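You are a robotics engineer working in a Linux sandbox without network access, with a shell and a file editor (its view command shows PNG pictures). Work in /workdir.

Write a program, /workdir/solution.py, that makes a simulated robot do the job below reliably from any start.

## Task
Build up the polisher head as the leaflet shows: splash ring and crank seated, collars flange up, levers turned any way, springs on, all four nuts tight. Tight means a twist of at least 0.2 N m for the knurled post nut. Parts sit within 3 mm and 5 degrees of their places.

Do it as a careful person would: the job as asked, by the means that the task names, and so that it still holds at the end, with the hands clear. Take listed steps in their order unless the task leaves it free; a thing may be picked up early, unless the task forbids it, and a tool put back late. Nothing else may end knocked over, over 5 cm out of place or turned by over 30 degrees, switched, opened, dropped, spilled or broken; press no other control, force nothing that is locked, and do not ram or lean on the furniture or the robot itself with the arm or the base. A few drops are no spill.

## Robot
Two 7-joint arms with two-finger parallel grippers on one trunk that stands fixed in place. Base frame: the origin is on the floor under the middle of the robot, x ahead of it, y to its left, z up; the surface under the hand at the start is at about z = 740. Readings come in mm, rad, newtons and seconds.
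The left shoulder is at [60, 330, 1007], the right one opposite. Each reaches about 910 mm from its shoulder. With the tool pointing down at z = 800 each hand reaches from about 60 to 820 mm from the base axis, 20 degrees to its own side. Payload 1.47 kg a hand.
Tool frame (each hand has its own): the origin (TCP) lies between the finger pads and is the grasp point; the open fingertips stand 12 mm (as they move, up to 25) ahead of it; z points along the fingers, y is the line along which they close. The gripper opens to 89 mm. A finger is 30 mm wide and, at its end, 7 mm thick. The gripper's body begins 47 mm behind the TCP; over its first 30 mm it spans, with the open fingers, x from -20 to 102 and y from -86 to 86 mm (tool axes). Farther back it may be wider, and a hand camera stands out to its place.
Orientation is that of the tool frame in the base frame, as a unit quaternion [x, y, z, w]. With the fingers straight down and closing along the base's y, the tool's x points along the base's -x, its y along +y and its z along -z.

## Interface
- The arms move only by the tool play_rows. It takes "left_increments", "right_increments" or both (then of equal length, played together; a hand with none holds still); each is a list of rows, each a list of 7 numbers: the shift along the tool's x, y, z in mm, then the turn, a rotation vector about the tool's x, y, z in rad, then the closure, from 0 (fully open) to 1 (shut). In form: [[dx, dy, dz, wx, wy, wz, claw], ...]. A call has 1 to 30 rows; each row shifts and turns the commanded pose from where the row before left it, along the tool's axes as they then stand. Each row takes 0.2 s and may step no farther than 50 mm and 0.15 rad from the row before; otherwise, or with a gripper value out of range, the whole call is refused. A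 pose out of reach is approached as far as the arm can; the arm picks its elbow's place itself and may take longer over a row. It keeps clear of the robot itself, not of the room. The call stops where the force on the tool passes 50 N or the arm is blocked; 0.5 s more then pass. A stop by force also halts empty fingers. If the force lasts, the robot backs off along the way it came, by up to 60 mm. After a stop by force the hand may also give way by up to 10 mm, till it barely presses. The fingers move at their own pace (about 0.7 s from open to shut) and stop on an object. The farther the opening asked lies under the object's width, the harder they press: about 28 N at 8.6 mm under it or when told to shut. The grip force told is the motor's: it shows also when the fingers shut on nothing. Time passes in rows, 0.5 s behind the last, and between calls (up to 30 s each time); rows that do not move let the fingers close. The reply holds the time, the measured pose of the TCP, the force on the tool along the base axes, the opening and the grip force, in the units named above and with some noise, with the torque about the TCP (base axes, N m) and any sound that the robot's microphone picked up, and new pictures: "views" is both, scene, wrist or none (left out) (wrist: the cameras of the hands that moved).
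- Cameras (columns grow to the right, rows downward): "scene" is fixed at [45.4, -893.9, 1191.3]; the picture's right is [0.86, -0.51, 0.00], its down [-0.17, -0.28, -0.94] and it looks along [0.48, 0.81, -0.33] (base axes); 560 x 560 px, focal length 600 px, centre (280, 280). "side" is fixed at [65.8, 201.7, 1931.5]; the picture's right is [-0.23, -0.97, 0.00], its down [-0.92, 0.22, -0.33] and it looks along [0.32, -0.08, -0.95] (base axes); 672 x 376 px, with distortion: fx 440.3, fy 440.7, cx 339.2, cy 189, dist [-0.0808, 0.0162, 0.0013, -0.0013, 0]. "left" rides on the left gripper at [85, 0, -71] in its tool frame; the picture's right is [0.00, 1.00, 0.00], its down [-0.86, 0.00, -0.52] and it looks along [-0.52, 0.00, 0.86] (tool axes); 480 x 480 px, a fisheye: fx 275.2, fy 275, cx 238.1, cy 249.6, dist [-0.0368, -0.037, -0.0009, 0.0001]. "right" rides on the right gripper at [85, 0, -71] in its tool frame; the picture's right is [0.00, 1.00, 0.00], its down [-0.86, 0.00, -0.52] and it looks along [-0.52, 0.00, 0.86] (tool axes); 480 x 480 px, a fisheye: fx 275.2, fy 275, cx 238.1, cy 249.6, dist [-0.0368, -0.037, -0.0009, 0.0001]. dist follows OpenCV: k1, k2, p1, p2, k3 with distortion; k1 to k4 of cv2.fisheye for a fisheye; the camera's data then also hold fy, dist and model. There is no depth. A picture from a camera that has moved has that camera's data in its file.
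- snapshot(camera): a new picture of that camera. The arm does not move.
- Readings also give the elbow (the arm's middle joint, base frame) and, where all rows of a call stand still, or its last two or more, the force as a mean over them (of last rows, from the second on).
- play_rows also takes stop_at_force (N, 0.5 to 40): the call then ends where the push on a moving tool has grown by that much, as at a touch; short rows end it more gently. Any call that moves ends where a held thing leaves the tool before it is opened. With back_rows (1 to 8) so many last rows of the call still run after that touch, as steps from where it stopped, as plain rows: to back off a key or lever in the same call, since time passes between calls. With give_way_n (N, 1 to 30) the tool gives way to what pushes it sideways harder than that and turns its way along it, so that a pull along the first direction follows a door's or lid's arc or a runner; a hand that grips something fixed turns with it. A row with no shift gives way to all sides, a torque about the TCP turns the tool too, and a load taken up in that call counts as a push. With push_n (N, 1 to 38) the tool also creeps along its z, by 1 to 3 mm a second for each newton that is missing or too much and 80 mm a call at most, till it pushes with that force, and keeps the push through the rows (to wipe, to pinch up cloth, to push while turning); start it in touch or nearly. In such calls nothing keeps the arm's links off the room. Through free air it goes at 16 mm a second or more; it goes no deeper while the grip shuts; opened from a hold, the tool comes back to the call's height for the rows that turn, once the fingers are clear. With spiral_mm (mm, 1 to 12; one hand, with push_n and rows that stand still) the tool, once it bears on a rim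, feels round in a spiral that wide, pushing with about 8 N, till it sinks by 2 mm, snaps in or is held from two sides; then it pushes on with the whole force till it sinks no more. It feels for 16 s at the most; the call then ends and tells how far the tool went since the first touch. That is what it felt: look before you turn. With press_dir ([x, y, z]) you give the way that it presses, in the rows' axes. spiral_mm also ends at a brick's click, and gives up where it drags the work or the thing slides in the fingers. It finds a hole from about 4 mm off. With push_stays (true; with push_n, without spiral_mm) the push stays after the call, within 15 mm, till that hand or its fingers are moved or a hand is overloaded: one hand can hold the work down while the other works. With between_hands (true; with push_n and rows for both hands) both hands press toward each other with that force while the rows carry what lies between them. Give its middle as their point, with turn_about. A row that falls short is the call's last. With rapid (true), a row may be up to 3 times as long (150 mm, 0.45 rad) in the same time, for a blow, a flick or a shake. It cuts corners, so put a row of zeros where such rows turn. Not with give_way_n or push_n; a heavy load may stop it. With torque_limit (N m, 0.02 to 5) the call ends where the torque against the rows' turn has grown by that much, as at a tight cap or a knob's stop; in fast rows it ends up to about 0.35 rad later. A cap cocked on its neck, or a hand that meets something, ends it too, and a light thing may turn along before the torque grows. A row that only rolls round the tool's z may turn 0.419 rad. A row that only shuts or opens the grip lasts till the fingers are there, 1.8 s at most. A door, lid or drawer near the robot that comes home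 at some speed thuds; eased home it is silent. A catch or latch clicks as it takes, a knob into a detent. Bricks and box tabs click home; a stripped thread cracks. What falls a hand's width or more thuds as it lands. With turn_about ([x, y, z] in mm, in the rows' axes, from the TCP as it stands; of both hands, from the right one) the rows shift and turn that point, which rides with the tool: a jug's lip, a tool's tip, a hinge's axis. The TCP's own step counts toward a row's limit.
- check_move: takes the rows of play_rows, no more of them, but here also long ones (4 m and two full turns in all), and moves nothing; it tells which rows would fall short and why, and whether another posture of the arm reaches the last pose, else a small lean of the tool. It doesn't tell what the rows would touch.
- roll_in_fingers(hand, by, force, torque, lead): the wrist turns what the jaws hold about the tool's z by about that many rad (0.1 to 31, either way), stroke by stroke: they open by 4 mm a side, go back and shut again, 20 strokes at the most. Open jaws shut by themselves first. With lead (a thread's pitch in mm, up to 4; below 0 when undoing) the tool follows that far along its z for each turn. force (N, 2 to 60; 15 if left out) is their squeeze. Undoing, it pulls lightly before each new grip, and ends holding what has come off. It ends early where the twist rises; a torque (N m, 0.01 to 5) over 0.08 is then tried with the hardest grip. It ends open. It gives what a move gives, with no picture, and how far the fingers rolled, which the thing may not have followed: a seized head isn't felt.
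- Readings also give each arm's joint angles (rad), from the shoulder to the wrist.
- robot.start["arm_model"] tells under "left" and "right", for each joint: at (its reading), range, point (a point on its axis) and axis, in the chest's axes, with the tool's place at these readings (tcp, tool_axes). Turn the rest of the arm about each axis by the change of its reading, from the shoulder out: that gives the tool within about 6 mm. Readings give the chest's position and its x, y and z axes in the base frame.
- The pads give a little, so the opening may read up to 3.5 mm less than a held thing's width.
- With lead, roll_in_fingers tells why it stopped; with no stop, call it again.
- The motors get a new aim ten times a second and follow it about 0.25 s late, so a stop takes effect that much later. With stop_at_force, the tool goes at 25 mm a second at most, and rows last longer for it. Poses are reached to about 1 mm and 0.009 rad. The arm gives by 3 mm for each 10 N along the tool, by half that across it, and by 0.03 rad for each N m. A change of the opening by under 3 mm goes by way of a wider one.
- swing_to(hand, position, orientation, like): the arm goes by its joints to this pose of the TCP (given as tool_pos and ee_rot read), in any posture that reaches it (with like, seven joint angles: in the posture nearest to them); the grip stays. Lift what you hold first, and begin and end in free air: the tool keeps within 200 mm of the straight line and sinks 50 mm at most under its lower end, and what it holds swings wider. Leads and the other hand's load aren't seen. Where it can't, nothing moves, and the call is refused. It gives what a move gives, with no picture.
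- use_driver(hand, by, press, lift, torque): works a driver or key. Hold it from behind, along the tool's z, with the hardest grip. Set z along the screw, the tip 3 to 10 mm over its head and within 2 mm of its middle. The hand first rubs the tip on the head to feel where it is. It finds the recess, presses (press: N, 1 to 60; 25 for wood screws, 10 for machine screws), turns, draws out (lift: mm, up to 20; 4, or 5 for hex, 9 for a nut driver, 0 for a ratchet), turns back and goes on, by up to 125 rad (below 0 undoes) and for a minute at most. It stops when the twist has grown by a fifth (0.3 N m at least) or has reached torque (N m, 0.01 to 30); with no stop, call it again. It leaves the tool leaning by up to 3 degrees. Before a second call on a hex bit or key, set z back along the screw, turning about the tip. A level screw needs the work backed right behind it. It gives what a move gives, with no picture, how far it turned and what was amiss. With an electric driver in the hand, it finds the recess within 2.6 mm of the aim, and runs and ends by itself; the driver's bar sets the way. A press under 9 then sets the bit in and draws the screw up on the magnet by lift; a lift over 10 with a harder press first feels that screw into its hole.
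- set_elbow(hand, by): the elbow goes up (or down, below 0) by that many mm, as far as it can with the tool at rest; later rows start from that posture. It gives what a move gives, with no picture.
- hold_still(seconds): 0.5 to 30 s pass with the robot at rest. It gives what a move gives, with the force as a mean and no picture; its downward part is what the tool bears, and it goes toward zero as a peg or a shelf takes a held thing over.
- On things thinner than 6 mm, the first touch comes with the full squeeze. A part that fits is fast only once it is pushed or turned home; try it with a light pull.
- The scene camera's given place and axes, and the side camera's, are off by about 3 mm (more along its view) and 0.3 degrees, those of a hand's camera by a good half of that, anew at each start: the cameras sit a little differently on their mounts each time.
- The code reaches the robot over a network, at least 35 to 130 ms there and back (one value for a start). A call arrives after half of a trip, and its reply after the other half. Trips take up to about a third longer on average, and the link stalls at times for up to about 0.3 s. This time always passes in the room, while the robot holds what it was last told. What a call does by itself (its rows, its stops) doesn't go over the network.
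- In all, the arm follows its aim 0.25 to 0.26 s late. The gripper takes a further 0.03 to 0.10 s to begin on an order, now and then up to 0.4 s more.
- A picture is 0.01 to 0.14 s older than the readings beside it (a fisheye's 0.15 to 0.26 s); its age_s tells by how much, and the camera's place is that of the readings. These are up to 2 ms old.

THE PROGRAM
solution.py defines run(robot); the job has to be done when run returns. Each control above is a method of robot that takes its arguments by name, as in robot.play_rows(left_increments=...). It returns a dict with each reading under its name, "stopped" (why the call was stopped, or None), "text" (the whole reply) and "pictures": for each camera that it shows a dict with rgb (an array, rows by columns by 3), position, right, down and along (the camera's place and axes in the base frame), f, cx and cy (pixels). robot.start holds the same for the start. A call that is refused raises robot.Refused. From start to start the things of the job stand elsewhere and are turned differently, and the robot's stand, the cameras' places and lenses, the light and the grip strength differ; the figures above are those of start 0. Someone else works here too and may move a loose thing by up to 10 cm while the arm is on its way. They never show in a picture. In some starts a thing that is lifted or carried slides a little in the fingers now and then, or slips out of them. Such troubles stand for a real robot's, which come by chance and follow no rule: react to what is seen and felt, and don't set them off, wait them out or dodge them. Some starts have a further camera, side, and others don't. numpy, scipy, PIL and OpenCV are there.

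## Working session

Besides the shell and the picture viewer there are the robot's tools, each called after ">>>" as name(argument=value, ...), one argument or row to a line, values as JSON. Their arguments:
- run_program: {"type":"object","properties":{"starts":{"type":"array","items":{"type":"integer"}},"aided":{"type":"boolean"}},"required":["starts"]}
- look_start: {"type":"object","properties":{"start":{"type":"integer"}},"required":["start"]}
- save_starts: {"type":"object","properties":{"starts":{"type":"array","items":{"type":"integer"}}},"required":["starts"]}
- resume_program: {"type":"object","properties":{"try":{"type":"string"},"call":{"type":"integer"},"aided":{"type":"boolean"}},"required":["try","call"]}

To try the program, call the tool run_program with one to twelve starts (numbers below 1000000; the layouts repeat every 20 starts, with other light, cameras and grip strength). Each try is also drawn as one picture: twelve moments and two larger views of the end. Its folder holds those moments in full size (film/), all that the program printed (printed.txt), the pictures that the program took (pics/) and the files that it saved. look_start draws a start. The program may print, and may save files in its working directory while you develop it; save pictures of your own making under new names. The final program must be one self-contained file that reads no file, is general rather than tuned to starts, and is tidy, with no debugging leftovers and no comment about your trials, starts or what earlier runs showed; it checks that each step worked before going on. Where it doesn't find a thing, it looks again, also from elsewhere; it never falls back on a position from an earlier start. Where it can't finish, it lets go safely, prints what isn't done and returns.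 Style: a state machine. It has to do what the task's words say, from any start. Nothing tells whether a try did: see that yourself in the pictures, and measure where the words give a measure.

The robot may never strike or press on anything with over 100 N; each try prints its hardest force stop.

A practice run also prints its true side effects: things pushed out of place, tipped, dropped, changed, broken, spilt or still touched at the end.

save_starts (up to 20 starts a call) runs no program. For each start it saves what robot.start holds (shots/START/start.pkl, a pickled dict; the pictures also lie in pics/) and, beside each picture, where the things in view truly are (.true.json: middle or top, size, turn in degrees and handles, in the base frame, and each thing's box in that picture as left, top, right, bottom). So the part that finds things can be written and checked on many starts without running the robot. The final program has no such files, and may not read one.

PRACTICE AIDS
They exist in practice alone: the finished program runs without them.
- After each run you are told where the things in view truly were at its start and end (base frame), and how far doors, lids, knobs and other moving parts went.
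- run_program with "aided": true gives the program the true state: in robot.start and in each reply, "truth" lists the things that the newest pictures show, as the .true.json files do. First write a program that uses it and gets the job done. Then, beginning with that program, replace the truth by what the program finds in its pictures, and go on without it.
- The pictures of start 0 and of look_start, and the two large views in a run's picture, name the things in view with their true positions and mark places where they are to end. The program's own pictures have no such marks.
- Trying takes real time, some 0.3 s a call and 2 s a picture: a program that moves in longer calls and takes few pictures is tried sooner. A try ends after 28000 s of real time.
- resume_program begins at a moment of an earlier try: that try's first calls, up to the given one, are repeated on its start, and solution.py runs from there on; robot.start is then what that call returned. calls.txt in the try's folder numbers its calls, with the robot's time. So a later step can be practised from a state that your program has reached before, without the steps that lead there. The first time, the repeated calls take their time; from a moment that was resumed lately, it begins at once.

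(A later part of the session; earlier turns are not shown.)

```bash
cd /workdir; cat src/g_plan.py
```

```text
# ---------------------------------------------------------------- planning a pick and place

LOOSE_TOP = BENCH + 36      # no loose part reaches higher, wherever it is moved
MIN_ROOM, MAX_LEAN, UPTURNED, MAX_CHECKS = 1.0, 56.0, 135.0, 10
MEETING = (420.0, 0.0, 1000.0)   # where one hand gives a part to the other
CAMERA = (85.0, 0.0, -71.0)      # in the tool's frame


@dataclass
class Grip:
    pose: Pose           # of the tool in the part's frame
    width: float
    square: bool         # along the part's axis, so that it can be seated
    cost: float = 0.0


@dataclass
class Plan:
    arm: Arm
    grip: Grip
    opening: float
    goal: Pose           # of the part
    seats: bool          # the goal is the part's place on the head, not a spot on the mat
    taker: "Plan" = None      # how the other hand takes the part over at the goal, which is then in mid-air


def square_grips(kind):
    """Grips on the top of a part, along its axis."""
    above = fingertip(kind.width) - kind.depth
    if kind is RING:
        return [Grip(Pose(R=turn("z", a)) @ Pose([0, y, above], DOWN), kind.width, True) for a in range(0, 360, 15) for y in (-86.3, 86.3)]
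    if kind is LEVER:
        return [Grip(facing_down([0, 0, above + higher], a + b), kind.width, True, abs(b) / 10 + higher)
                for a in (0, 180) for b in (0, -20, 20) for higher in (0, 4)]
    # The crank's turn is seen best when its pin lies in line with the camera.
    return [Grip(facing_down([0, 0, above], a), kind.width, True, 6 * kind.keyed * abs(np.sin(np.radians(a)))) for a in range(0, 360, 15)]


def pinches(part):
    """Middle, closing line, width and cost of each way in which two pads can squeeze a part."""
    kind, middle = part.kind, Pose([0, 0, -part.kind.height / 2])
    sections = {LEVER: [(middle, 24.0), (HANDLE @ Pose([0, 0, 39]), 14.5)],
                COLLAR: [(Pose([0, 0, -2]), 32.0), (Pose([0, 0, -20]), 26.6)]}.get(kind, [(middle, kind.width)])
    for section, width in sections:
        section = part.pose @ section
        level = unit(np.cross(section.R[:, 2], [1e-6, 0, 1]))
        for across in Rotation.from_rotvec(np.outer(range(0, 360, 9), section.R[:, 2]), degrees=True).apply(level):
            yield section.p, across, width, 0.0
    for side in (-1, 1):
        yield (part.pose @ middle).p + kind.radius / 3 * UP, side * part.pose.R[:, 2], kind.height, 6.0


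def pinch_grips(part, along=-UP):
    """Grips from above in which the fingers meet the part at one pinch only; those along a direction in its frame first."""
    points, inverse, found = part.points[::2], part.pose.inverse(), []
    pitches = [turn("y", pitch) for pitch in (0, -11, 11, -23, 23, -37, 37, -50, 50)]
    for middle, across, width, cost in pinches(part):
        sideways, tip = unit(np.cross(UP, across)), fingertip(width)
        for R in np.stack([sideways, across, np.cross(sideways, across)], 1) @ pitches:
            if angle_between(R[:, 2], -UP) > MAX_LEAN:
                continue
            x, y, z = ((points - middle) @ R).T
            extra = cost + angle_between(inverse.R @ R[:, 2], along) / 3
            for aside, depth in itertools.product((0, -9, 9), (3.5, 5.6, 9, 13)):
                between = (np.abs(x - aside) < 16) & (z < depth + 1)
                if np.abs(y[between]).max() < width / 2 + 0.8 and z[between].min() > depth - 60:
                    tool = Pose(middle + R @ [aside, 0, depth - tip], R)
                    found.append(Grip(inverse @ tool, width, False, extra + abs(aside) / 3 + abs(depth - 9) / 2))
    return sorted(found, key=lambda grip: grip.cost)


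def release_gap(grip, opening):
    return opening if grip.square else grip.width + 8


def hover_over(tool, gap):
    """Where the hand waits and looks before it goes down to this pose."""
    hover = tool.backed(25)
    lowest = min(hover.apply(box_corners(15, gap / 2 + 8, 0, fingertip(gap)))[:, 2])
    return hover.backed(max(LOOSE_TOP + 6 - lowest, 0) / -tool.R[2, 2])


def pick_route(arm, tool, gap):
    return [hover_over(tool, gap), tool, arm.within_reach(tool.shifted(120 * UP))]


def entry_height(kind):
    """The height of a part's top face when it hangs just over what it goes onto."""
    return {RING: STUB_TOP, CRANK: STUB_TOP}.get(kind, POST_TIP) + kind.height + 12


def hides(obstacles, eye, part):
    """Whether anything stands between the camera and the part."""
    sight = part.pose.p - eye
    share = (obstacles - eye) @ sight / (sight @ sight)
    off = np.linalg.norm(obstacles - eye - share[:, None] * sight, axis=1)
    return bool(np.any((share > 0) & (share < 0.97) & (off < min(part.kind.radius, 20) * share)))


class Planner:
    """Finds an arm, a grip and a goal for one part."""

    def __init__(self, bench, arms, part, use):
        """use(arm) gets the other arm out of that arm's way."""
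        self.bench, self.arms, self.part, self.use = bench, arms, part, use
        self.obstacles = bench.obstacles(part)
        self.checks = 0

    def plan(self):
        """Straight to a seat if that can be done, else to a spot on the mat from where it can; None if neither."""
        part, kind, plan = self.part, self.part.kind, None
        if part.pose.tilt < (90 if kind is LEVER else 30):
            square = self.picks(square_grips(kind))
            plan = self.search(square, self.to_seat) or self.search(square, self.to_mat)
        elif part.pose.tilt > UPTURNED and kind not in (RING, NUT):
            plan = self.search(self.picks([grip for grip in pinch_grips(part, UP) if grip.cost < 15]), self.handover)
        if plan or kind is RING:
            return plan
        return self.search(sorted(self.picks(pinch_grips(part)), key=lambda pick: not self.stands_up(pick[1])), self.to_mat)

    def search(self, picks, method):
        self.checks = 0
        return next(filter(None, (method(*pick) for pick in picks if self.checks < MAX_CHECKS)), None)

    def check(self, arm, waypoints):
        self.checks += 1
        self.use(arm)
        return arm.can_follow(waypoints)

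    def ways(self, grips, part):
        """Cost, arm, grip and opening of each way to pick a part up without touching anything else."""
        near = self.obstacles[np.linalg.norm(self.obstacles - part.pose.p, axis=1) < 400]
        floor = PLATE_TOP + 3 if self.bench.on_plate(part) else BENCH
        for grip in grips:
            tool = part.pose @ grip.pose
            if angle_between(tool.R[:, 2], -UP) > MAX_LEAN or clearance(tool, gripper_boxes(grip.width + 5), near, floor) < MIN_ROOM:
                continue
            arms = [arm for arm in self.arms if arm.reaches(tool) and arm.reaches(tool.backed(45))]
            for slack in (13.0, 8.0, 5.0) if arms else ():
                boxes, hover = gripper_boxes(grip.width + slack), hover_over(tool, grip.width + slack)
                if all(clearance(pose, boxes, near, floor) >= MIN_ROOM for pose in (tool, tool.backed(12), hover, hover.shifted(40 * UP))):
                    room = min(clearance(pose, boxes, near, BENCH - 10) for pose in (tool, hover))
                    cost = grip.cost + max(7 - room, 0) + (13 - slack) / 2 + 4 * hides(near, hover.apply(CAMERA), part)
                    cost += sum(8 for R in part.bad_grips if np.trace(R.T @ tool.R) > 2.85)
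                    yield from ((cost + self.turning(arm, arm.pose, tool), arm, grip, grip.width + slack) for arm in arms)
                    break

    def picks(self, grips):
        """Arm, grip and opening of the first ways that are found, best first."""
        return [way[1:] for way in sorted(itertools.islice(self.ways(grips, self.part), 100), key=lambda way: way[0])]

    @staticmethod
    def turning(arm, start, goal):
        return abs(arm.swing(goal) - arm.swing(start)) / 90 + max(abs(arm.swing(goal) - 180) - 130, 0) / 20 + 50 * max(arm.stretch(goal) - 0.9, 0)

    def to_seat(self, arm, grip, opening):
        return self.first_workable(arm, grip, opening, self.seat_places(arm, grip), True)

    def to_mat(self, arm, grip, opening):
        return self.first_workable(arm, grip, opening, self.mat_places(arm, grip), False)

    def first_workable(self, arm, grip, opening, goals, seats):
        tool = self.part.pose @ grip.pose
        boxes = gripper_boxes(release_gap(grip, opening))
        for goal in goals:
            there = goal @ grip.pose
            over = there.shifted((entry_height(self.part.kind) - goal.p[2] if seats else 60) * UP)
            if arm.reaches(there) and arm.reaches(over) and all(
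                    clearance(pose, boxes, self.obstacles) >= MIN_ROOM for pose in (there, over, there.shifted(15 * UP))):
                if self.check(arm, pick_route(arm, tool, opening) + [over, there]):
                    return Plan(arm, grip, opening, goal, seats)
                break
        return None

    def handover(self, arm, grip, opening):
        """The hands meet level, with the part's top toward the other hand."""
        tool = self.part.pose @ grip.pose
        other = next(other for other in self.arms if other is not arm)
        fingers = grip.pose.apply(np.concatenate([sheet([-15, y, fingertip(grip.width)], [30, 0, 0], [0, 0, -40], 4.0)
                                                  for y in np.outer((-1, 1), grip.width / 2 + np.array([0, 7, 14])).flat]))
        takes = [take for take in self.takes if clearance(take.pose, gripper_boxes(take.width + 10), fingers, -1000.0) > 5]
        goals = [Pose(MEETING, turn("x", 90 * arm.side) @ turn("z", roll)) for roll in range(0, 360, 30)]

        def strain(option):
            goal, take = option
            return max(abs(arm.swing(goal @ grip.pose) - 210), abs(other.swing(goal @ take.pose) - 210)) + 20 * take.cost

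        if not takes or not self.check(arm, pick_route(arm, tool, opening)):
            return None
        goal, take = min(itertools.product(goals, takes), key=strain)
        return Plan(arm, grip, opening, goal, False, Plan(other, take, take.width + 16, goal, False))

    def takes(self):
        """Grips on the part's top with which it can be stood on the mat."""
        return [grip for grip in pinch_grips(Part(self.part.kind, Pose())) if grip.cost < 5 and self.stands_up(grip)]

    def seat_places(self, arm, grip):
        """The empty seats within reach, those that the other arm cannot serve first, each at the best turns."""
        kind, start = self.part.kind, self.part.pose @ grip.pose
        seats = [seat for seat in self.bench.seats(kind) if grip.square and serves(arm, seat)]
        for seat in sorted(seats, key=lambda seat: (sum(serves(a, seat) for a in self.arms), -seat.p[0])):
            goals = [seat @ Pose(R=turn("z", yaw)) for yaw in ([0] if kind is CRANK else range(0, 360, 15))]
            yield from sorted(goals, key=lambda goal: self.turning(arm, start, goal @ grip.pose) + self.awkwardness(goal, grip))

    def awkwardness(self, goal, grip):
        """The ring is best held halfway between two posts; a lever's handle is least in the way over the plate."""
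        if self.part.kind is RING:
            return 4 * abs(np.sin(np.radians(2 * heading(self.bench.plate.local((goal @ grip.pose).p)))))
        if self.part.kind is LEVER:
            return abs(wrap(goal.yaw - heading(self.bench.plate.p - goal.p))) / 10
        return 0.0

    def mat_places(self, arm, grip):
        """Free spots from where an arm can go on to a seat, with the part as near to upright as the grip allows."""
        stance, start = self.stance(grip), self.part.pose @ grip.pose
        spots = (spot for spot in self.spots if serves(arm, Pose(spot), 0.97) and flat_distance(spot, arm.shoulder) > 230)
        for spot in itertools.islice(spots, 10 if stance else 0):
            goals = [Pose(spot, turn("z", yaw)) @ stance for yaw in range(0, 360, 20)]
            if abs(stance.tilt - 90) > 45:
                yield from sorted(goals, key=lambda goal: self.turning(arm, start, goal @ grip.pose))
            else:
                goals.sort(key=lambda goal: angle_between(goal.R[:, 2], arm.shoulder - spot))
                goals = [goal for goal in goals[:7] if arm.reaches(goal @ grip.pose)]
                yield from (goal for goal in goals[:2] if self.checks < MAX_CHECKS and self.can_be_stood_up(goal))

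    def can_be_stood_up(self, pose):
        """Whether the part, laid on its side at this pose, can be stood up with the next grip."""
        self.checks += 0.3
        part = Part(self.part.kind, pose)
        return any(self.stands_up(way[2]) for way in itertools.islice(self.ways(pinch_grips(part), part), 10))

    def stands_up(self, grip):
        stance = self.stance(grip)
        return stance is not None and stance.tilt < 45

    def spots(self):
        """Free spots, well apart, that an arm with an empty seat in easy reach can serve, best first."""
        seats = self.bench.seats(self.part.kind)
        helpers = [arm for arm in self.arms if any(serves(arm, seat, 0.93) for seat in seats)]
        spots, spare = self.bench.free_spots(self.part)
        costs = np.linalg.norm(spots - self.part.pose.p, axis=1) / 6 - np.minimum(spare, 50) + 60 * (spots[:, 0] > self.bench.plate.p[0] + 100)
        chosen = []
        for spot in spots[np.argsort(costs)]:
            if all(flat_distance(spot, other) > 40 for other in chosen) and any(serves(arm, Pose(spot), 0.95) for arm in helpers or self.arms):
                chosen.append(spot)
        return chosen

    def stance(self, grip):
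        """The pose, over a spot, in which the part is let go: as near to standing as the hand can get it. None if too far."""
        kind, boxes = self.part.kind, gripper_boxes(grip.width + 8)
        axis = unit(np.cross(grip.pose.R[:, 2], 1e-3 * grip.pose.R[:, 0] - UP))
        leans = [0] if grip.square else [0, 12, 24, 34, 90, 180]
        pitches = [kind.rests[0][1]] + [0, -12] * (kind is LEVER and not grip.square)
        options = []
        for lean, pitch in itertools.product(leans, pitches):
            R = turn("y", pitch) @ Rotation.from_rotvec(axis * lean, degrees=True).as_matrix()
            pose = Pose([*(-R @ middle_of(kind))[:2], -(kind.skin[0] @ R[2]).min()], R)
            tool = pose @ grip.pose
            fall = max(MIN_ROOM + 0.5 - clearance(tool, boxes, floor=0.0), 0)
            if fall < 5 and angle_between(tool.R[:, 2], -UP) < MAX_LEAN:
                options.append((lean / 5 + abs(pitch - pitches[0]) / 5 + fall, pose.shifted(fall * UP)))
        return min(options, key=lambda option: option[0])[1] if options else None


def serves(arm, place, limit=1.0):
    """Whether the arm can work straight down at a place, and over it."""
    return arm.stretch(facing_down([*place.p[:2], POST_TIP + 70], 0)) < limit
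```

```bash
cd /workdir; cat src/h_job.py
```

```text
# ---------------------------------------------------------------- the job

SURVEY_HEIGHT = 1025.0
SURVEY = {"left": [(380, 500), (400, 180), (600, 400)], "right": [(380, -430), (400, -130), (600, -250)]}
PITCH, TIGHT = 1.25, 0.22        # the posts' thread (mm) and the twist that a nut has to bear (N m)
THREAD_RUN = 7.0                 # how far a nut goes down from where its thread takes
MIN_RUN, MAX_RUN = 25.0, 70.0    # the turn (rad) within which it has to come home
MAX_TROUBLES, MAX_SEARCHES, MAX_FAILURES, MAX_STEPS = 25, 4, 4, 600


@dataclass
class Thread:
    """A nut's way down its post."""

    start: float         # height of the hand where the thread took
    turned: float = 0.0
    tight: bool = False

    @property
    def height(self):
        return self.start - min(self.turned * PITCH / (2 * np.pi), THREAD_RUN)


class Job:
    """The state machine: each state is a method that returns the next one, or None at the end."""

    def __init__(self, robot):
        self.robot = robot
        self.arms = [Arm(robot, "right"), Arm(robot, "left")]
        self.arm = None          # the arm at work; the other one is parked
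        self.bench = None
        self.part = self.plan = None
        self.held = None         # the pose of the part in the tool's frame while it is in the fingers
        self.thread = None       # of the nut that is being run down
        self.searches = self.troubles = self.loose_nuts = 0
        self.seatings = self.put_offs = 0      # failed tries to seat the held part and to set it down

    def run(self):
        state = self.survey
        for _ in range(MAX_STEPS):
            try:
                state = state()
            except (Trouble, self.robot.Refused) as trouble:
                print(f"{state.__name__}: {trouble}")
                self.troubles += 1
                state = self.recover if self.troubles < MAX_TROUBLES + 4 else None
            if state is None:
                break
        self.finish()

    # Getting about.

    def use(self, arm):
        if self.arm and (self.arm is not arm or abs(arm.drift()) > MAX_DRIFT):
            self.park()
        self.arm = arm

    def park(self):
        self.travel(self.arm.parking())
        self.arm.straighten()

    def travel(self, goal, look=False):
        """Takes the working hand up, over everything and down to the goal."""
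        arm = self.arm
        if self.bench is None:
            return arm.move(goal, look=look)
        obstacles = self.bench.obstacles(self.part)
        boxes = np.concatenate([gripper_boxes(arm.gap), gripper_boxes(arm.OPEN * (1 - arm.claw) if self.held is None else arm.gap)])
        if self.held:
            points = self.held.apply(self.part.kind.skin[0])
            boxes = np.concatenate([boxes, [[points.min(0), points.max(0)]]])
        for height, detour in itertools.product((0, 850, 890, 915, 940, 980, 1030, 1080), (False, True)):
            route = [arm.within_reach(pose.at_height(height)) if height > pose.p[2] else pose for pose in (arm.pose, goal)]
            up, over = route
            if detour:
                halfway = (up.p + over.p) / 2
                route.insert(1, arm.swung([min(halfway[0], self.bench.plate.p[0]), *halfway[1:]], (arm.swing(up) + arm.swing(over)) / 2))
            poses = [route[0]] + [pose for a, b in zip(route, route[1:]) for pose in arm.path(a, b, 15.0, 0.15)]
            margin = np.clip(3 + max(flat_distance(up.p, over.p), abs(arm.swing(up) - arm.swing(over))) / 3, 3, 15)
            if all(clearance(pose, boxes, obstacles, LOOSE_TOP) >= margin for pose in poses):
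                break
        else:
            raise Trouble("there is no free way")
        if over is not goal:
            route.append(goal)
        return arm.move(*[pose for pose in route if pose is not arm.pose], look=look)

    def look_round(self, arm, spots):
        """The replies, with pictures, from high over these spots."""
        self.use(arm)
        arm.set_gap(arm.OPEN)
        replies = []
        for x, y in spots:
            swing = max(-arm.side * heading([x - arm.shoulder[0], y - arm.shoulder[1]]), 15)
            self.travel(arm.swung([x, y, SURVEY_HEIGHT], swing), look=True)
            replies.append(arm.reply)
        return replies

    # Finding things.

    def survey(self):
        """Calibrates the cameras and finds the fixtures and the parts."""
        self.searches += 1
        if self.searches > MAX_SEARCHES:
            return None
        self.arm = self.arms[1]
        self.park()
        views = []
        for arm in self.arms:
            replies = self.look_round(arm, self.search_spots(arm))
            arm.mount_error = np.zeros(3)
            error, share = mount_error([arm.view(reply) for reply in replies])
            arm.mount_error = error * (share > 0.5)
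            views += [arm.view(reply) for reply in replies]
        plate = find_plate(views)
        plate = plate and refine_plate(views, plate)
        if plate is None:
            print("the plate was not found")
            return self.survey
        chart = Chart(views, BENCH, ("grey", "mat"))
        self.bench = Bench(plate, find_strip(views), find_leaflet(chart, plate), find_outline(chart))
        while views:
            self.bench.update(views.pop())
        self.searches = 0
        return self.measure_plate

    def search_spots(self, arm):
        """Each further search looks from other places."""
        shift = [(0, 0), (-70, -60), (-20, 70), (-100, 30)][(self.searches - 1) % 4]
        return np.add(SURVEY[arm.name], shift)

    def measure_plate(self):
        """Two close views from opposite sides, so that the camera's errors cancel."""
        plate = self.bench.plate
        self.use(min(self.arms, key=lambda arm: flat_distance(arm.shoulder, plate.p)))
        self.arm.set_gap(self.arm.OPEN)
        poses = sorted((facing_down([*plate.p[:2], 950], plate.yaw + yaw) for yaw in (-90, 90)), key=self.arm.swing)
        plate = refine_plate([self.travel(pose, look=True) for pose in poses], plate)
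        if plate is None:
            raise Trouble("the plate is not where it seemed to be")
        self.bench.plate = plate
        return self.choose

    def search(self):
        """Looks for missing parts of the kind that is due."""
        self.searches += 1
        if self.searches > MAX_SEARCHES:
            return None
        for arm in sorted(self.arms, key=lambda arm: arm is not self.arm):
            for spot in self.search_spots(arm):
                view = arm.view(*self.look_round(arm, [spot]))
                self.bench.forget(view)
                self.bench.update(view)
                if self.candidates():
                    return self.choose
        return self.search

    def due(self):
        return next((kind for kind in KINDS if self.bench.seats(kind)), None)

    def candidates(self):
        return [part for part in self.bench.loose if part.kind is self.due() and part.failures < MAX_FAILURES]

    def choose(self):
        """Takes the part next that can go to a seat most directly."""
        self.part = None
        if self.due() is None or self.troubles >= MAX_TROUBLES:
            return None
        if not self.candidates():
            return self.search
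        seats = self.bench.seats(self.due())

        def cost(part):
            arms = [arm for arm in self.arms if serves(arm, part.pose)]
            shares = [sum(serves(a, seat) for a in self.arms) for seat in seats if any(serves(arm, seat) for arm in arms)]
            return (part.failures, len(arms) + min(shares) if shares else 9, flat_distance(part.pose.p, self.arm.pose.p))

        self.part = min(self.candidates(), key=cost)
        self.part.inspected |= self.part.kind is RING
        return self.approach if self.part.inspected else self.inspect

    def inspect(self):
        """Two views from side by side tell how a part lies."""
        part = self.part
        middle = part.points.mean(0)
        arm = min(self.arms, key=lambda arm: arm.stretch(facing_down(middle, 0)) - 0.15 * (arm is self.arm and serves(arm, part.pose)))
        self.use(arm)
        arm.set_gap(arm.OPEN)
        obstacles, boxes = self.bench.obstacles(), gripper_boxes(arm.OPEN)

        def stations(inward, height, swing):
            pose = arm.swung([*middle[:2], height], swing).shifted(inward * unit((arm.shoulder - middle) * [1, 1, 0]))
            return [arm.within_reach(pose @ Pose([0, y, 0])) for y in (-60, 60)]

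        swings = sorted(range(30, 331, 30), key=lambda swing: abs(swing - arm.swing(arm.pose)))
        options = itertools.starmap(stations, itertools.product((0, 50, 100), (905, 950, 1000), swings))
        poses = next((poses for poses in options if all(
            arm.reaches(pose) and clearance(pose, boxes, obstacles) > 15 and not hides(
                self.bench.fixture_points(), pose.apply(CAMERA), part) for pose in poses)), stations(100, 1000, 30))
        views = [self.travel(pose, look=True) for pose in sorted(poses, key=lambda pose: flat_distance(pose.p, arm.pose.p))]
        self.part = self.bench.inspect(part, views[::-1])
        if self.part and self.part.kind is part.kind:
            return self.approach
        print(f"a {part.kind.name} is not where it seemed to be")
        self.troubles += 0.5
        self.bench.update(views[-1])
        return self.choose

    # Picking up.

    def approach(self):
        """Plans the move, goes over the part and measures it once more."""
        part = self.part
        self.plan = plan = Planner(self.bench, self.arms, part, self.use).plan()
        if plan is None:
            print(f"no way was found to pick up a {part.kind.name}")
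            part.failures += 1
            part.inspected = False
            return self.choose
        self.use(plan.arm)
        self.arm.set_gap(plan.opening)
        tool = part.pose @ plan.grip.pose
        self.bench.update(self.travel(hover_over(tool, plan.opening), look=True))
        if part not in self.bench.loose or not part.inspected:
            print(f"a {part.kind.name} is not where it was")
            self.troubles += 0.5
            return self.choose
        now = part.pose @ plan.grip.pose
        if np.linalg.norm(now.p - tool.p) > 8 or clearance(now, gripper_boxes(plan.opening), self.bench.obstacles(part)) < 0.3:
            part.failures += 0.5
            return self.approach
        return self.grasp

    def grasp(self):
        arm, part, plan = self.arm, self.part, self.plan
        tool = part.pose @ plan.grip.pose
        part.bad_grips += (tool.R,)
        arm.move(tool.backed(np.linalg.norm(arm.pose.p - tool.p)))
        if arm.feel(tool, step=5.0) and np.linalg.norm(arm.pose.p - tool.p) > 2.5:
            raise Trouble(f"the fingers met something on the way to a {part.kind.name}")
        arm.grip(0)
        if not self.holding():
            raise Trouble(f"the fingers closed to {arm.gap} mm, not on a {part.kind.name}")
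        self.held = arm.pose.inverse() @ part.pose
        self.held.p[1] = plan.grip.pose.inverse().p[1]
        self.bench.loose.remove(part)
        self.seatings, self.put_offs, part.bad_grips = 0, 0, ()
        arm.move(arm.pose.backed(22), step=8.0)
        return self.turn_over if plan.taker else self.carry

    def holding(self):
        width = self.plan.grip.width
        return (width - 3.5 if self.plan.grip.square else 0.6 * width) < self.arm.gap < width + 3.5

    def turn_over(self):
        """Hands an upturned part to the other hand, which takes it by its top."""
        giver, plan = self.arm, self.plan
        taker, take = plan.taker.arm, plan.taker.grip
        self.park()
        try:
            giver.reach_across(plan.goal @ self.held.inverse())
            tool = giver.pose @ self.held @ take.pose
            taker.set_gap(plan.taker.opening)
            taker.reach_across(tool.backed(35))
            taker.feel(tool, step=5.0)
            taker.grip(0)
            if abs(taker.gap - take.width) > 3.5:
                raise Trouble(f"the {taker.name} hand did not get hold of the {self.part.kind.name}")
            self.arm, self.plan, self.held = taker, plan.taker, take.pose.inverse()
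        finally:
            empty = giver if self.arm is taker else taker
            empty.grip(max(plan.opening, plan.taker.opening))
            for arm in (empty, self.arm):
                if angle_between(arm.pose.R[:, 2], -UP) > 45:
                    arm.move(arm.pose.backed(50), step=15.0)
                arm.move(arm.parking())
                arm.straighten()
        return self.put_aside

    def put_aside(self):
        """Chooses a spot on the mat for the held part."""
        arm, plan = self.arm, self.plan
        self.use(arm)
        boxes, planner = gripper_boxes(plan.opening), Planner(self.bench, self.arms, self.part, self.use)
        goals = (goal for goal in planner.mat_places(arm, plan.grip) if arm.reaches(goal @ plan.grip.pose)
                 and clearance(goal @ plan.grip.pose, boxes, planner.obstacles, BENCH - 10) >= MIN_ROOM)
        self.plan = Plan(arm, plan.grip, plan.opening, next(goals, self.part.pose), False)
        return self.carry

    def carry(self):
        """Takes the part over its goal and measures how it sits in the fingers."""
        arm, plan, kind = self.arm, self.plan, self.part.kind
        lift = entry_height(kind) - plan.goal.p[2] if plan.seats else 45
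        view = self.travel((plan.goal @ self.held.inverse()).shifted(lift * UP), look=True)
        if not self.holding():
            raise Trouble(f"the {kind.name} slipped")
        self.measure_hold(view)
        if plan.seats:
            return self.seat
        self.bench.update(view, Part(kind, arm.pose @ self.held))
        if not self.put_offs and self.bench.room_for(Part(kind, plan.goal)) < 5:
            self.put_offs += 1
            return self.put_aside
        return self.set_down

    def measure_hold(self, view):
        """Corrects the part's pose in the fingers if the picture shows that it has slid down or tipped."""
        kind, expected, axes = self.part.kind, view.tool @ self.held, view.tool.R
        matcher = part_matcher(kind, view, expected)
        near, near_score = refine([matcher], expected, [0.4, 0.4, 0.4, 0, 0, 5 * kind.keyed], axes, stiffness=3.0)
        sigma = {RING: [0, 0.4, 3, 0, 0, 0], SPRING: [0, 0.4, 3, 1.5, 0, 0], NUT: [0, 0.4, 3, 1.5, 0, 0]}.get(
            kind, [0, 0.4, 3, 1.5, 5, 5 * kind.keyed]) if self.plan.grip.square else [1, 1, 3, 6, 10, 3]
        starts = [expected, expected.shifted(-5 * UP)]
        if kind is CRANK:
            starts += [expected @ Pose(R=turn("z", yaw)) for yaw in (-90, -60, -30, 30, 60, 90)]
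        fits = [refine([matcher], start, sigma, axes, stiffness=2.0, rounds=18) for start in starts]
        slid, slid_score = max(fits, key=lambda fit: fit[1])
        if slid_score > 1.15 * near_score + 10 or self.seatings:
            expected = slid
        elif kind is CRANK:
            expected = Pose(expected.p, near.R)
        self.held = view.tool.inverse() @ expected

    # Putting down.

    def above_goal(self):
        """How far the held part is above its goal."""
        return (self.arm.pose @ self.held).p[2] - self.plan.goal.p[2]

    def is_down(self):
        """Whether the held part is so far into its place that nothing can hold it up any more."""
        return self.above_goal() < {RING: 3.0, CRANK: 3.0, NUT: THREAD_RUN + 3.0}.get(self.part.kind, 8.0)

    def seat(self):
        """Lowers the part into its place by touch."""
        arm, plan, kind = self.arm, self.plan, self.part.kind
        if kind is not CRANK:
            carried = (arm.pose @ self.held).R
            plan.goal = Pose(plan.goal.p, tipped(carried[:, 2], UP) @ carried)
        start, over = arm.pose, (plan.goal @ self.held.inverse()).at_height(arm.pose.p[2])
        arm.move(over)
        foot = self.held.apply([0, 0, -kind.height])
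        arm.home_in(Pose(over.apply(foot) - arm.pose.R @ foot, arm.pose.R))
        arm.feel(arm.pose.shifted(-(self.above_goal() + 4) * UP))
        for angle in (0.15, -0.3, 0.15) if kind is CRANK and self.seatings else ():
            if not self.is_down():
                arm.play([[0, 0, 0, 0, 0, angle / 12, arm.claw]] * 12, push_n=8, torque_limit=0.15)
        height = np.inf
        while self.holding() and not self.is_down() and arm.pose.p[2] < height - 3.5:
            height = arm.pose.p[2]
            arm.play([arm.still()] * 2, push_n=9, spiral_mm=2.5 + 0.8 * self.seatings)
        if not self.holding():
            raise Trouble(f"the {kind.name} slipped")
        if not self.is_down():
            self.seatings += 1
            if self.seatings > 3:
                raise Trouble(f"the {kind.name} does not go into its place")
            arm.move(arm.pose.at_height(start.p[2]), step=5.0)
            return self.carry
        if kind is not NUT:
            return self.let_go
        taken = self.above_goal() > THREAD_RUN / 3
        self.held, self.thread = None, Thread(arm.pose.p[2])
        return self.run_down if taken else self.pull_nut

    def wind_back(self):
        """Turns the open hand back for a new stroke and centres it on the nut."""
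        arm = self.arm
        arm.grip(self.plan.opening)
        arm.roll(-arm.roll_room(-1))
        arm.move(facing_down([*self.plan.goal.p[:2], self.thread.height], lean_and_yaw(arm.pose.R)[1]))

    def run_down(self):
        """Spins the nut down its thread with long strokes of the wrist."""
        arm, thread = self.arm, self.thread
        while thread.turned < MAX_RUN:
            arm.grip(0)
            if not self.holding():
                self.thread = None
                raise Trouble("the nut did not stay on its post")
            angle, before = max(arm.roll_room(1), 0.1), arm.wrist
            stopped = arm.roll(angle, angle * PITCH / (2 * np.pi) + (thread.turned < 6), torque_limit=0.16)
            thread.turned += abs(arm.wrist - before) + 0.1
            self.wind_back()
            if stopped and thread.turned > MIN_RUN:
                break
        return self.tighten

    def tighten(self):
        """Turns the nut with the hardest grip as far as the fingers hold, and makes sure that it bears the twist."""
        arm = self.arm
        for torque in (2 * TIGHT, TIGHT, TIGHT, TIGHT):
            arm.read(self.robot.roll_in_fingers(hand=arm.name, by=1.5, torque=torque, lead=PITCH))
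            if "torque asked" in (arm.reply["stopped"] or ""):
                self.thread.tight = True
                return self.let_go
            self.wind_back()
        return self.run_down if self.thread.turned < MAX_RUN else self.pull_nut

    def pull_nut(self):
        """Tries a doubtful nut with a light pull. One that comes off is upside down and has slid over the thread."""
        arm = self.arm
        arm.grip(0)
        down = arm.pose
        if arm.feel(down.shifted(25 * UP)):
            arm.move(down, step=3.0)
            return self.run_down if self.thread.turned < MAX_RUN else self.let_go
        self.held, self.thread = down.inverse() @ turned_over(NUT, self.plan.goal), None
        self.plan.grip = Grip(self.held.inverse(), NUT.width, False)
        raise Trouble("the nut is upside down")

    def return_to_nut(self):
        """Comes back, with the arm set straight, to a nut that is on its post but not tight."""
        arm, thread = self.arm, self.thread
        self.park()
        arm.set_gap(self.plan.opening)
        self.travel(arm.swung([*self.plan.goal.p[:2], thread.height + 30], 180))
        arm.feel(arm.pose.at_height(thread.height))
        return self.run_down

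    def let_go(self):
        """Opens the fingers, draws back and sees, or else feels, that the part stays in its place."""
        arm, part, thread = self.arm, self.part, self.thread
        arm.grip(self.plan.opening)
        self.held = self.thread = None
        down, picked, part.pose = arm.pose, part.pose, self.plan.goal
        clear = down.at_height(max(down.p[2] + 30, POST_TIP + 40 if part.kind.count == 4 else 0))
        if not shows(arm.move(clear, step=15.0, look=True), part):
            arm.feel(down, step=5.0)
            arm.grip(0)
            there = self.holding() and arm.pose.p[2] < down.p[2] + 3
            if there and part.kind is RING and self.seatings < 2:
                # Feeling at the rim does not tell whether the far side is down.
                self.held, self.seatings, part.pose = self.plan.grip.pose.inverse(), self.seatings + 1, picked
                return self.carry
            arm.grip(self.plan.opening)
            arm.move(clear, step=15.0)
            if not there:
                raise Trouble(f"the {part.kind.name} did not stay in its place")
        self.bench.placed.append(part)
        self.loose_nuts += bool(thread and not thread.tight)
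        print(f"the {part.kind.name} is in place")
        self.searches = 0
        return self.choose

    def set_down(self):
        """Stands the part on the mat, for another grip or for the other arm."""
        arm, part, plan = self.arm, self.part, self.plan
        gap = release_gap(plan.grip, plan.opening)
        to_mat = Part(part.kind, arm.pose @ self.held).points[:, 2].min() - BENCH
        down = min(to_mat + 2, clearance(arm.pose, gripper_boxes(gap)) - MIN_ROOM)
        end = arm.pose.shifted(-down * UP)
        if not arm.feel(end.shifted(6 * UP), step=5.0):
            arm.feel(end, force=3.0, step=1.5)
        if arm.pose.p[2] > end.p[2] + 8 + 10 * self.put_offs:
            self.put_offs += 1
            raise Trouble("the spot on the mat is not free")
        pose = arm.pose @ self.held
        arm.grip(gap)
        self.held = None
        if pose.tilt < 60:
            pose = Pose(pose.p, tipped(pose.R @ turn("y", part.kind.rests[0][1])[2], UP) @ pose.R)
        part.pose = self.bench.settled(part.kind, pose)
        part.seen_from, part.inspected = np.inf, False
        part.failures += 0.5
        self.bench.loose.append(part)
        arm.move(hover_over(arm.pose, gap), step=8.0)
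        return self.choose

    # When something goes wrong.

    def recover(self):
        """Frees the hand and takes up the job again."""
        arm, part = self.arm, self.part
        if self.bench is None:
            return self.survey
        arm.play([arm.still()] * 3)
        if self.held and self.holding():
            self.lift(entry_height(part.kind) + 20)
            return self.put_aside
        self.held = None
        if part:
            part.failures += 1
            part.inspected = False
        if arm.pose.p[2] < POST_TIP + 40:
            arm.grip(max(arm.gap, self.plan.opening if self.plan else 0))
            arm.play(arm.rows([hover_over(arm.pose, arm.gap)], 10.0))
        self.lift(930)
        if self.thread:
            return self.return_to_nut
        arm.set_gap(arm.OPEN)
        lookout = arm.within_reach(arm.swung([*arm.pose.p[:2], 960], np.clip(arm.swing(arm.pose), 30, 330)))
        self.bench.update(arm.move(lookout, look=True))
        return self.choose

    def lift(self, height):
        """Takes the hand straight up, as far as the arm can."""
        arm = self.arm
        arm.play(arm.rows([arm.within_reach(arm.pose.at_height(max(arm.pose.p[2], height)))], 12.0))

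    def finish(self):
        """Puts down what is still held, takes the hands clear and reports."""
        arm = self.arm
        try:
            if self.held and self.holding():
                arm.feel(arm.pose.at_height(BENCH + 25))
                arm.grip(self.plan.opening)
                self.held = None
            self.park()
        except (Trouble, self.robot.Refused) as trouble:
            print(f"finish: {trouble}")
        left = ["everything"] if self.bench is None else [
            f"{len(self.bench.seats(kind))} x {kind.name} to put on" for kind in KINDS if self.bench.seats(kind)]
        left += [f"{self.loose_nuts} x nut to tighten"] * bool(self.loose_nuts)
        print("not done: " + ", ".join(left) if left else "the polisher head is built up")


def run(robot):
    Job(robot).run()
```

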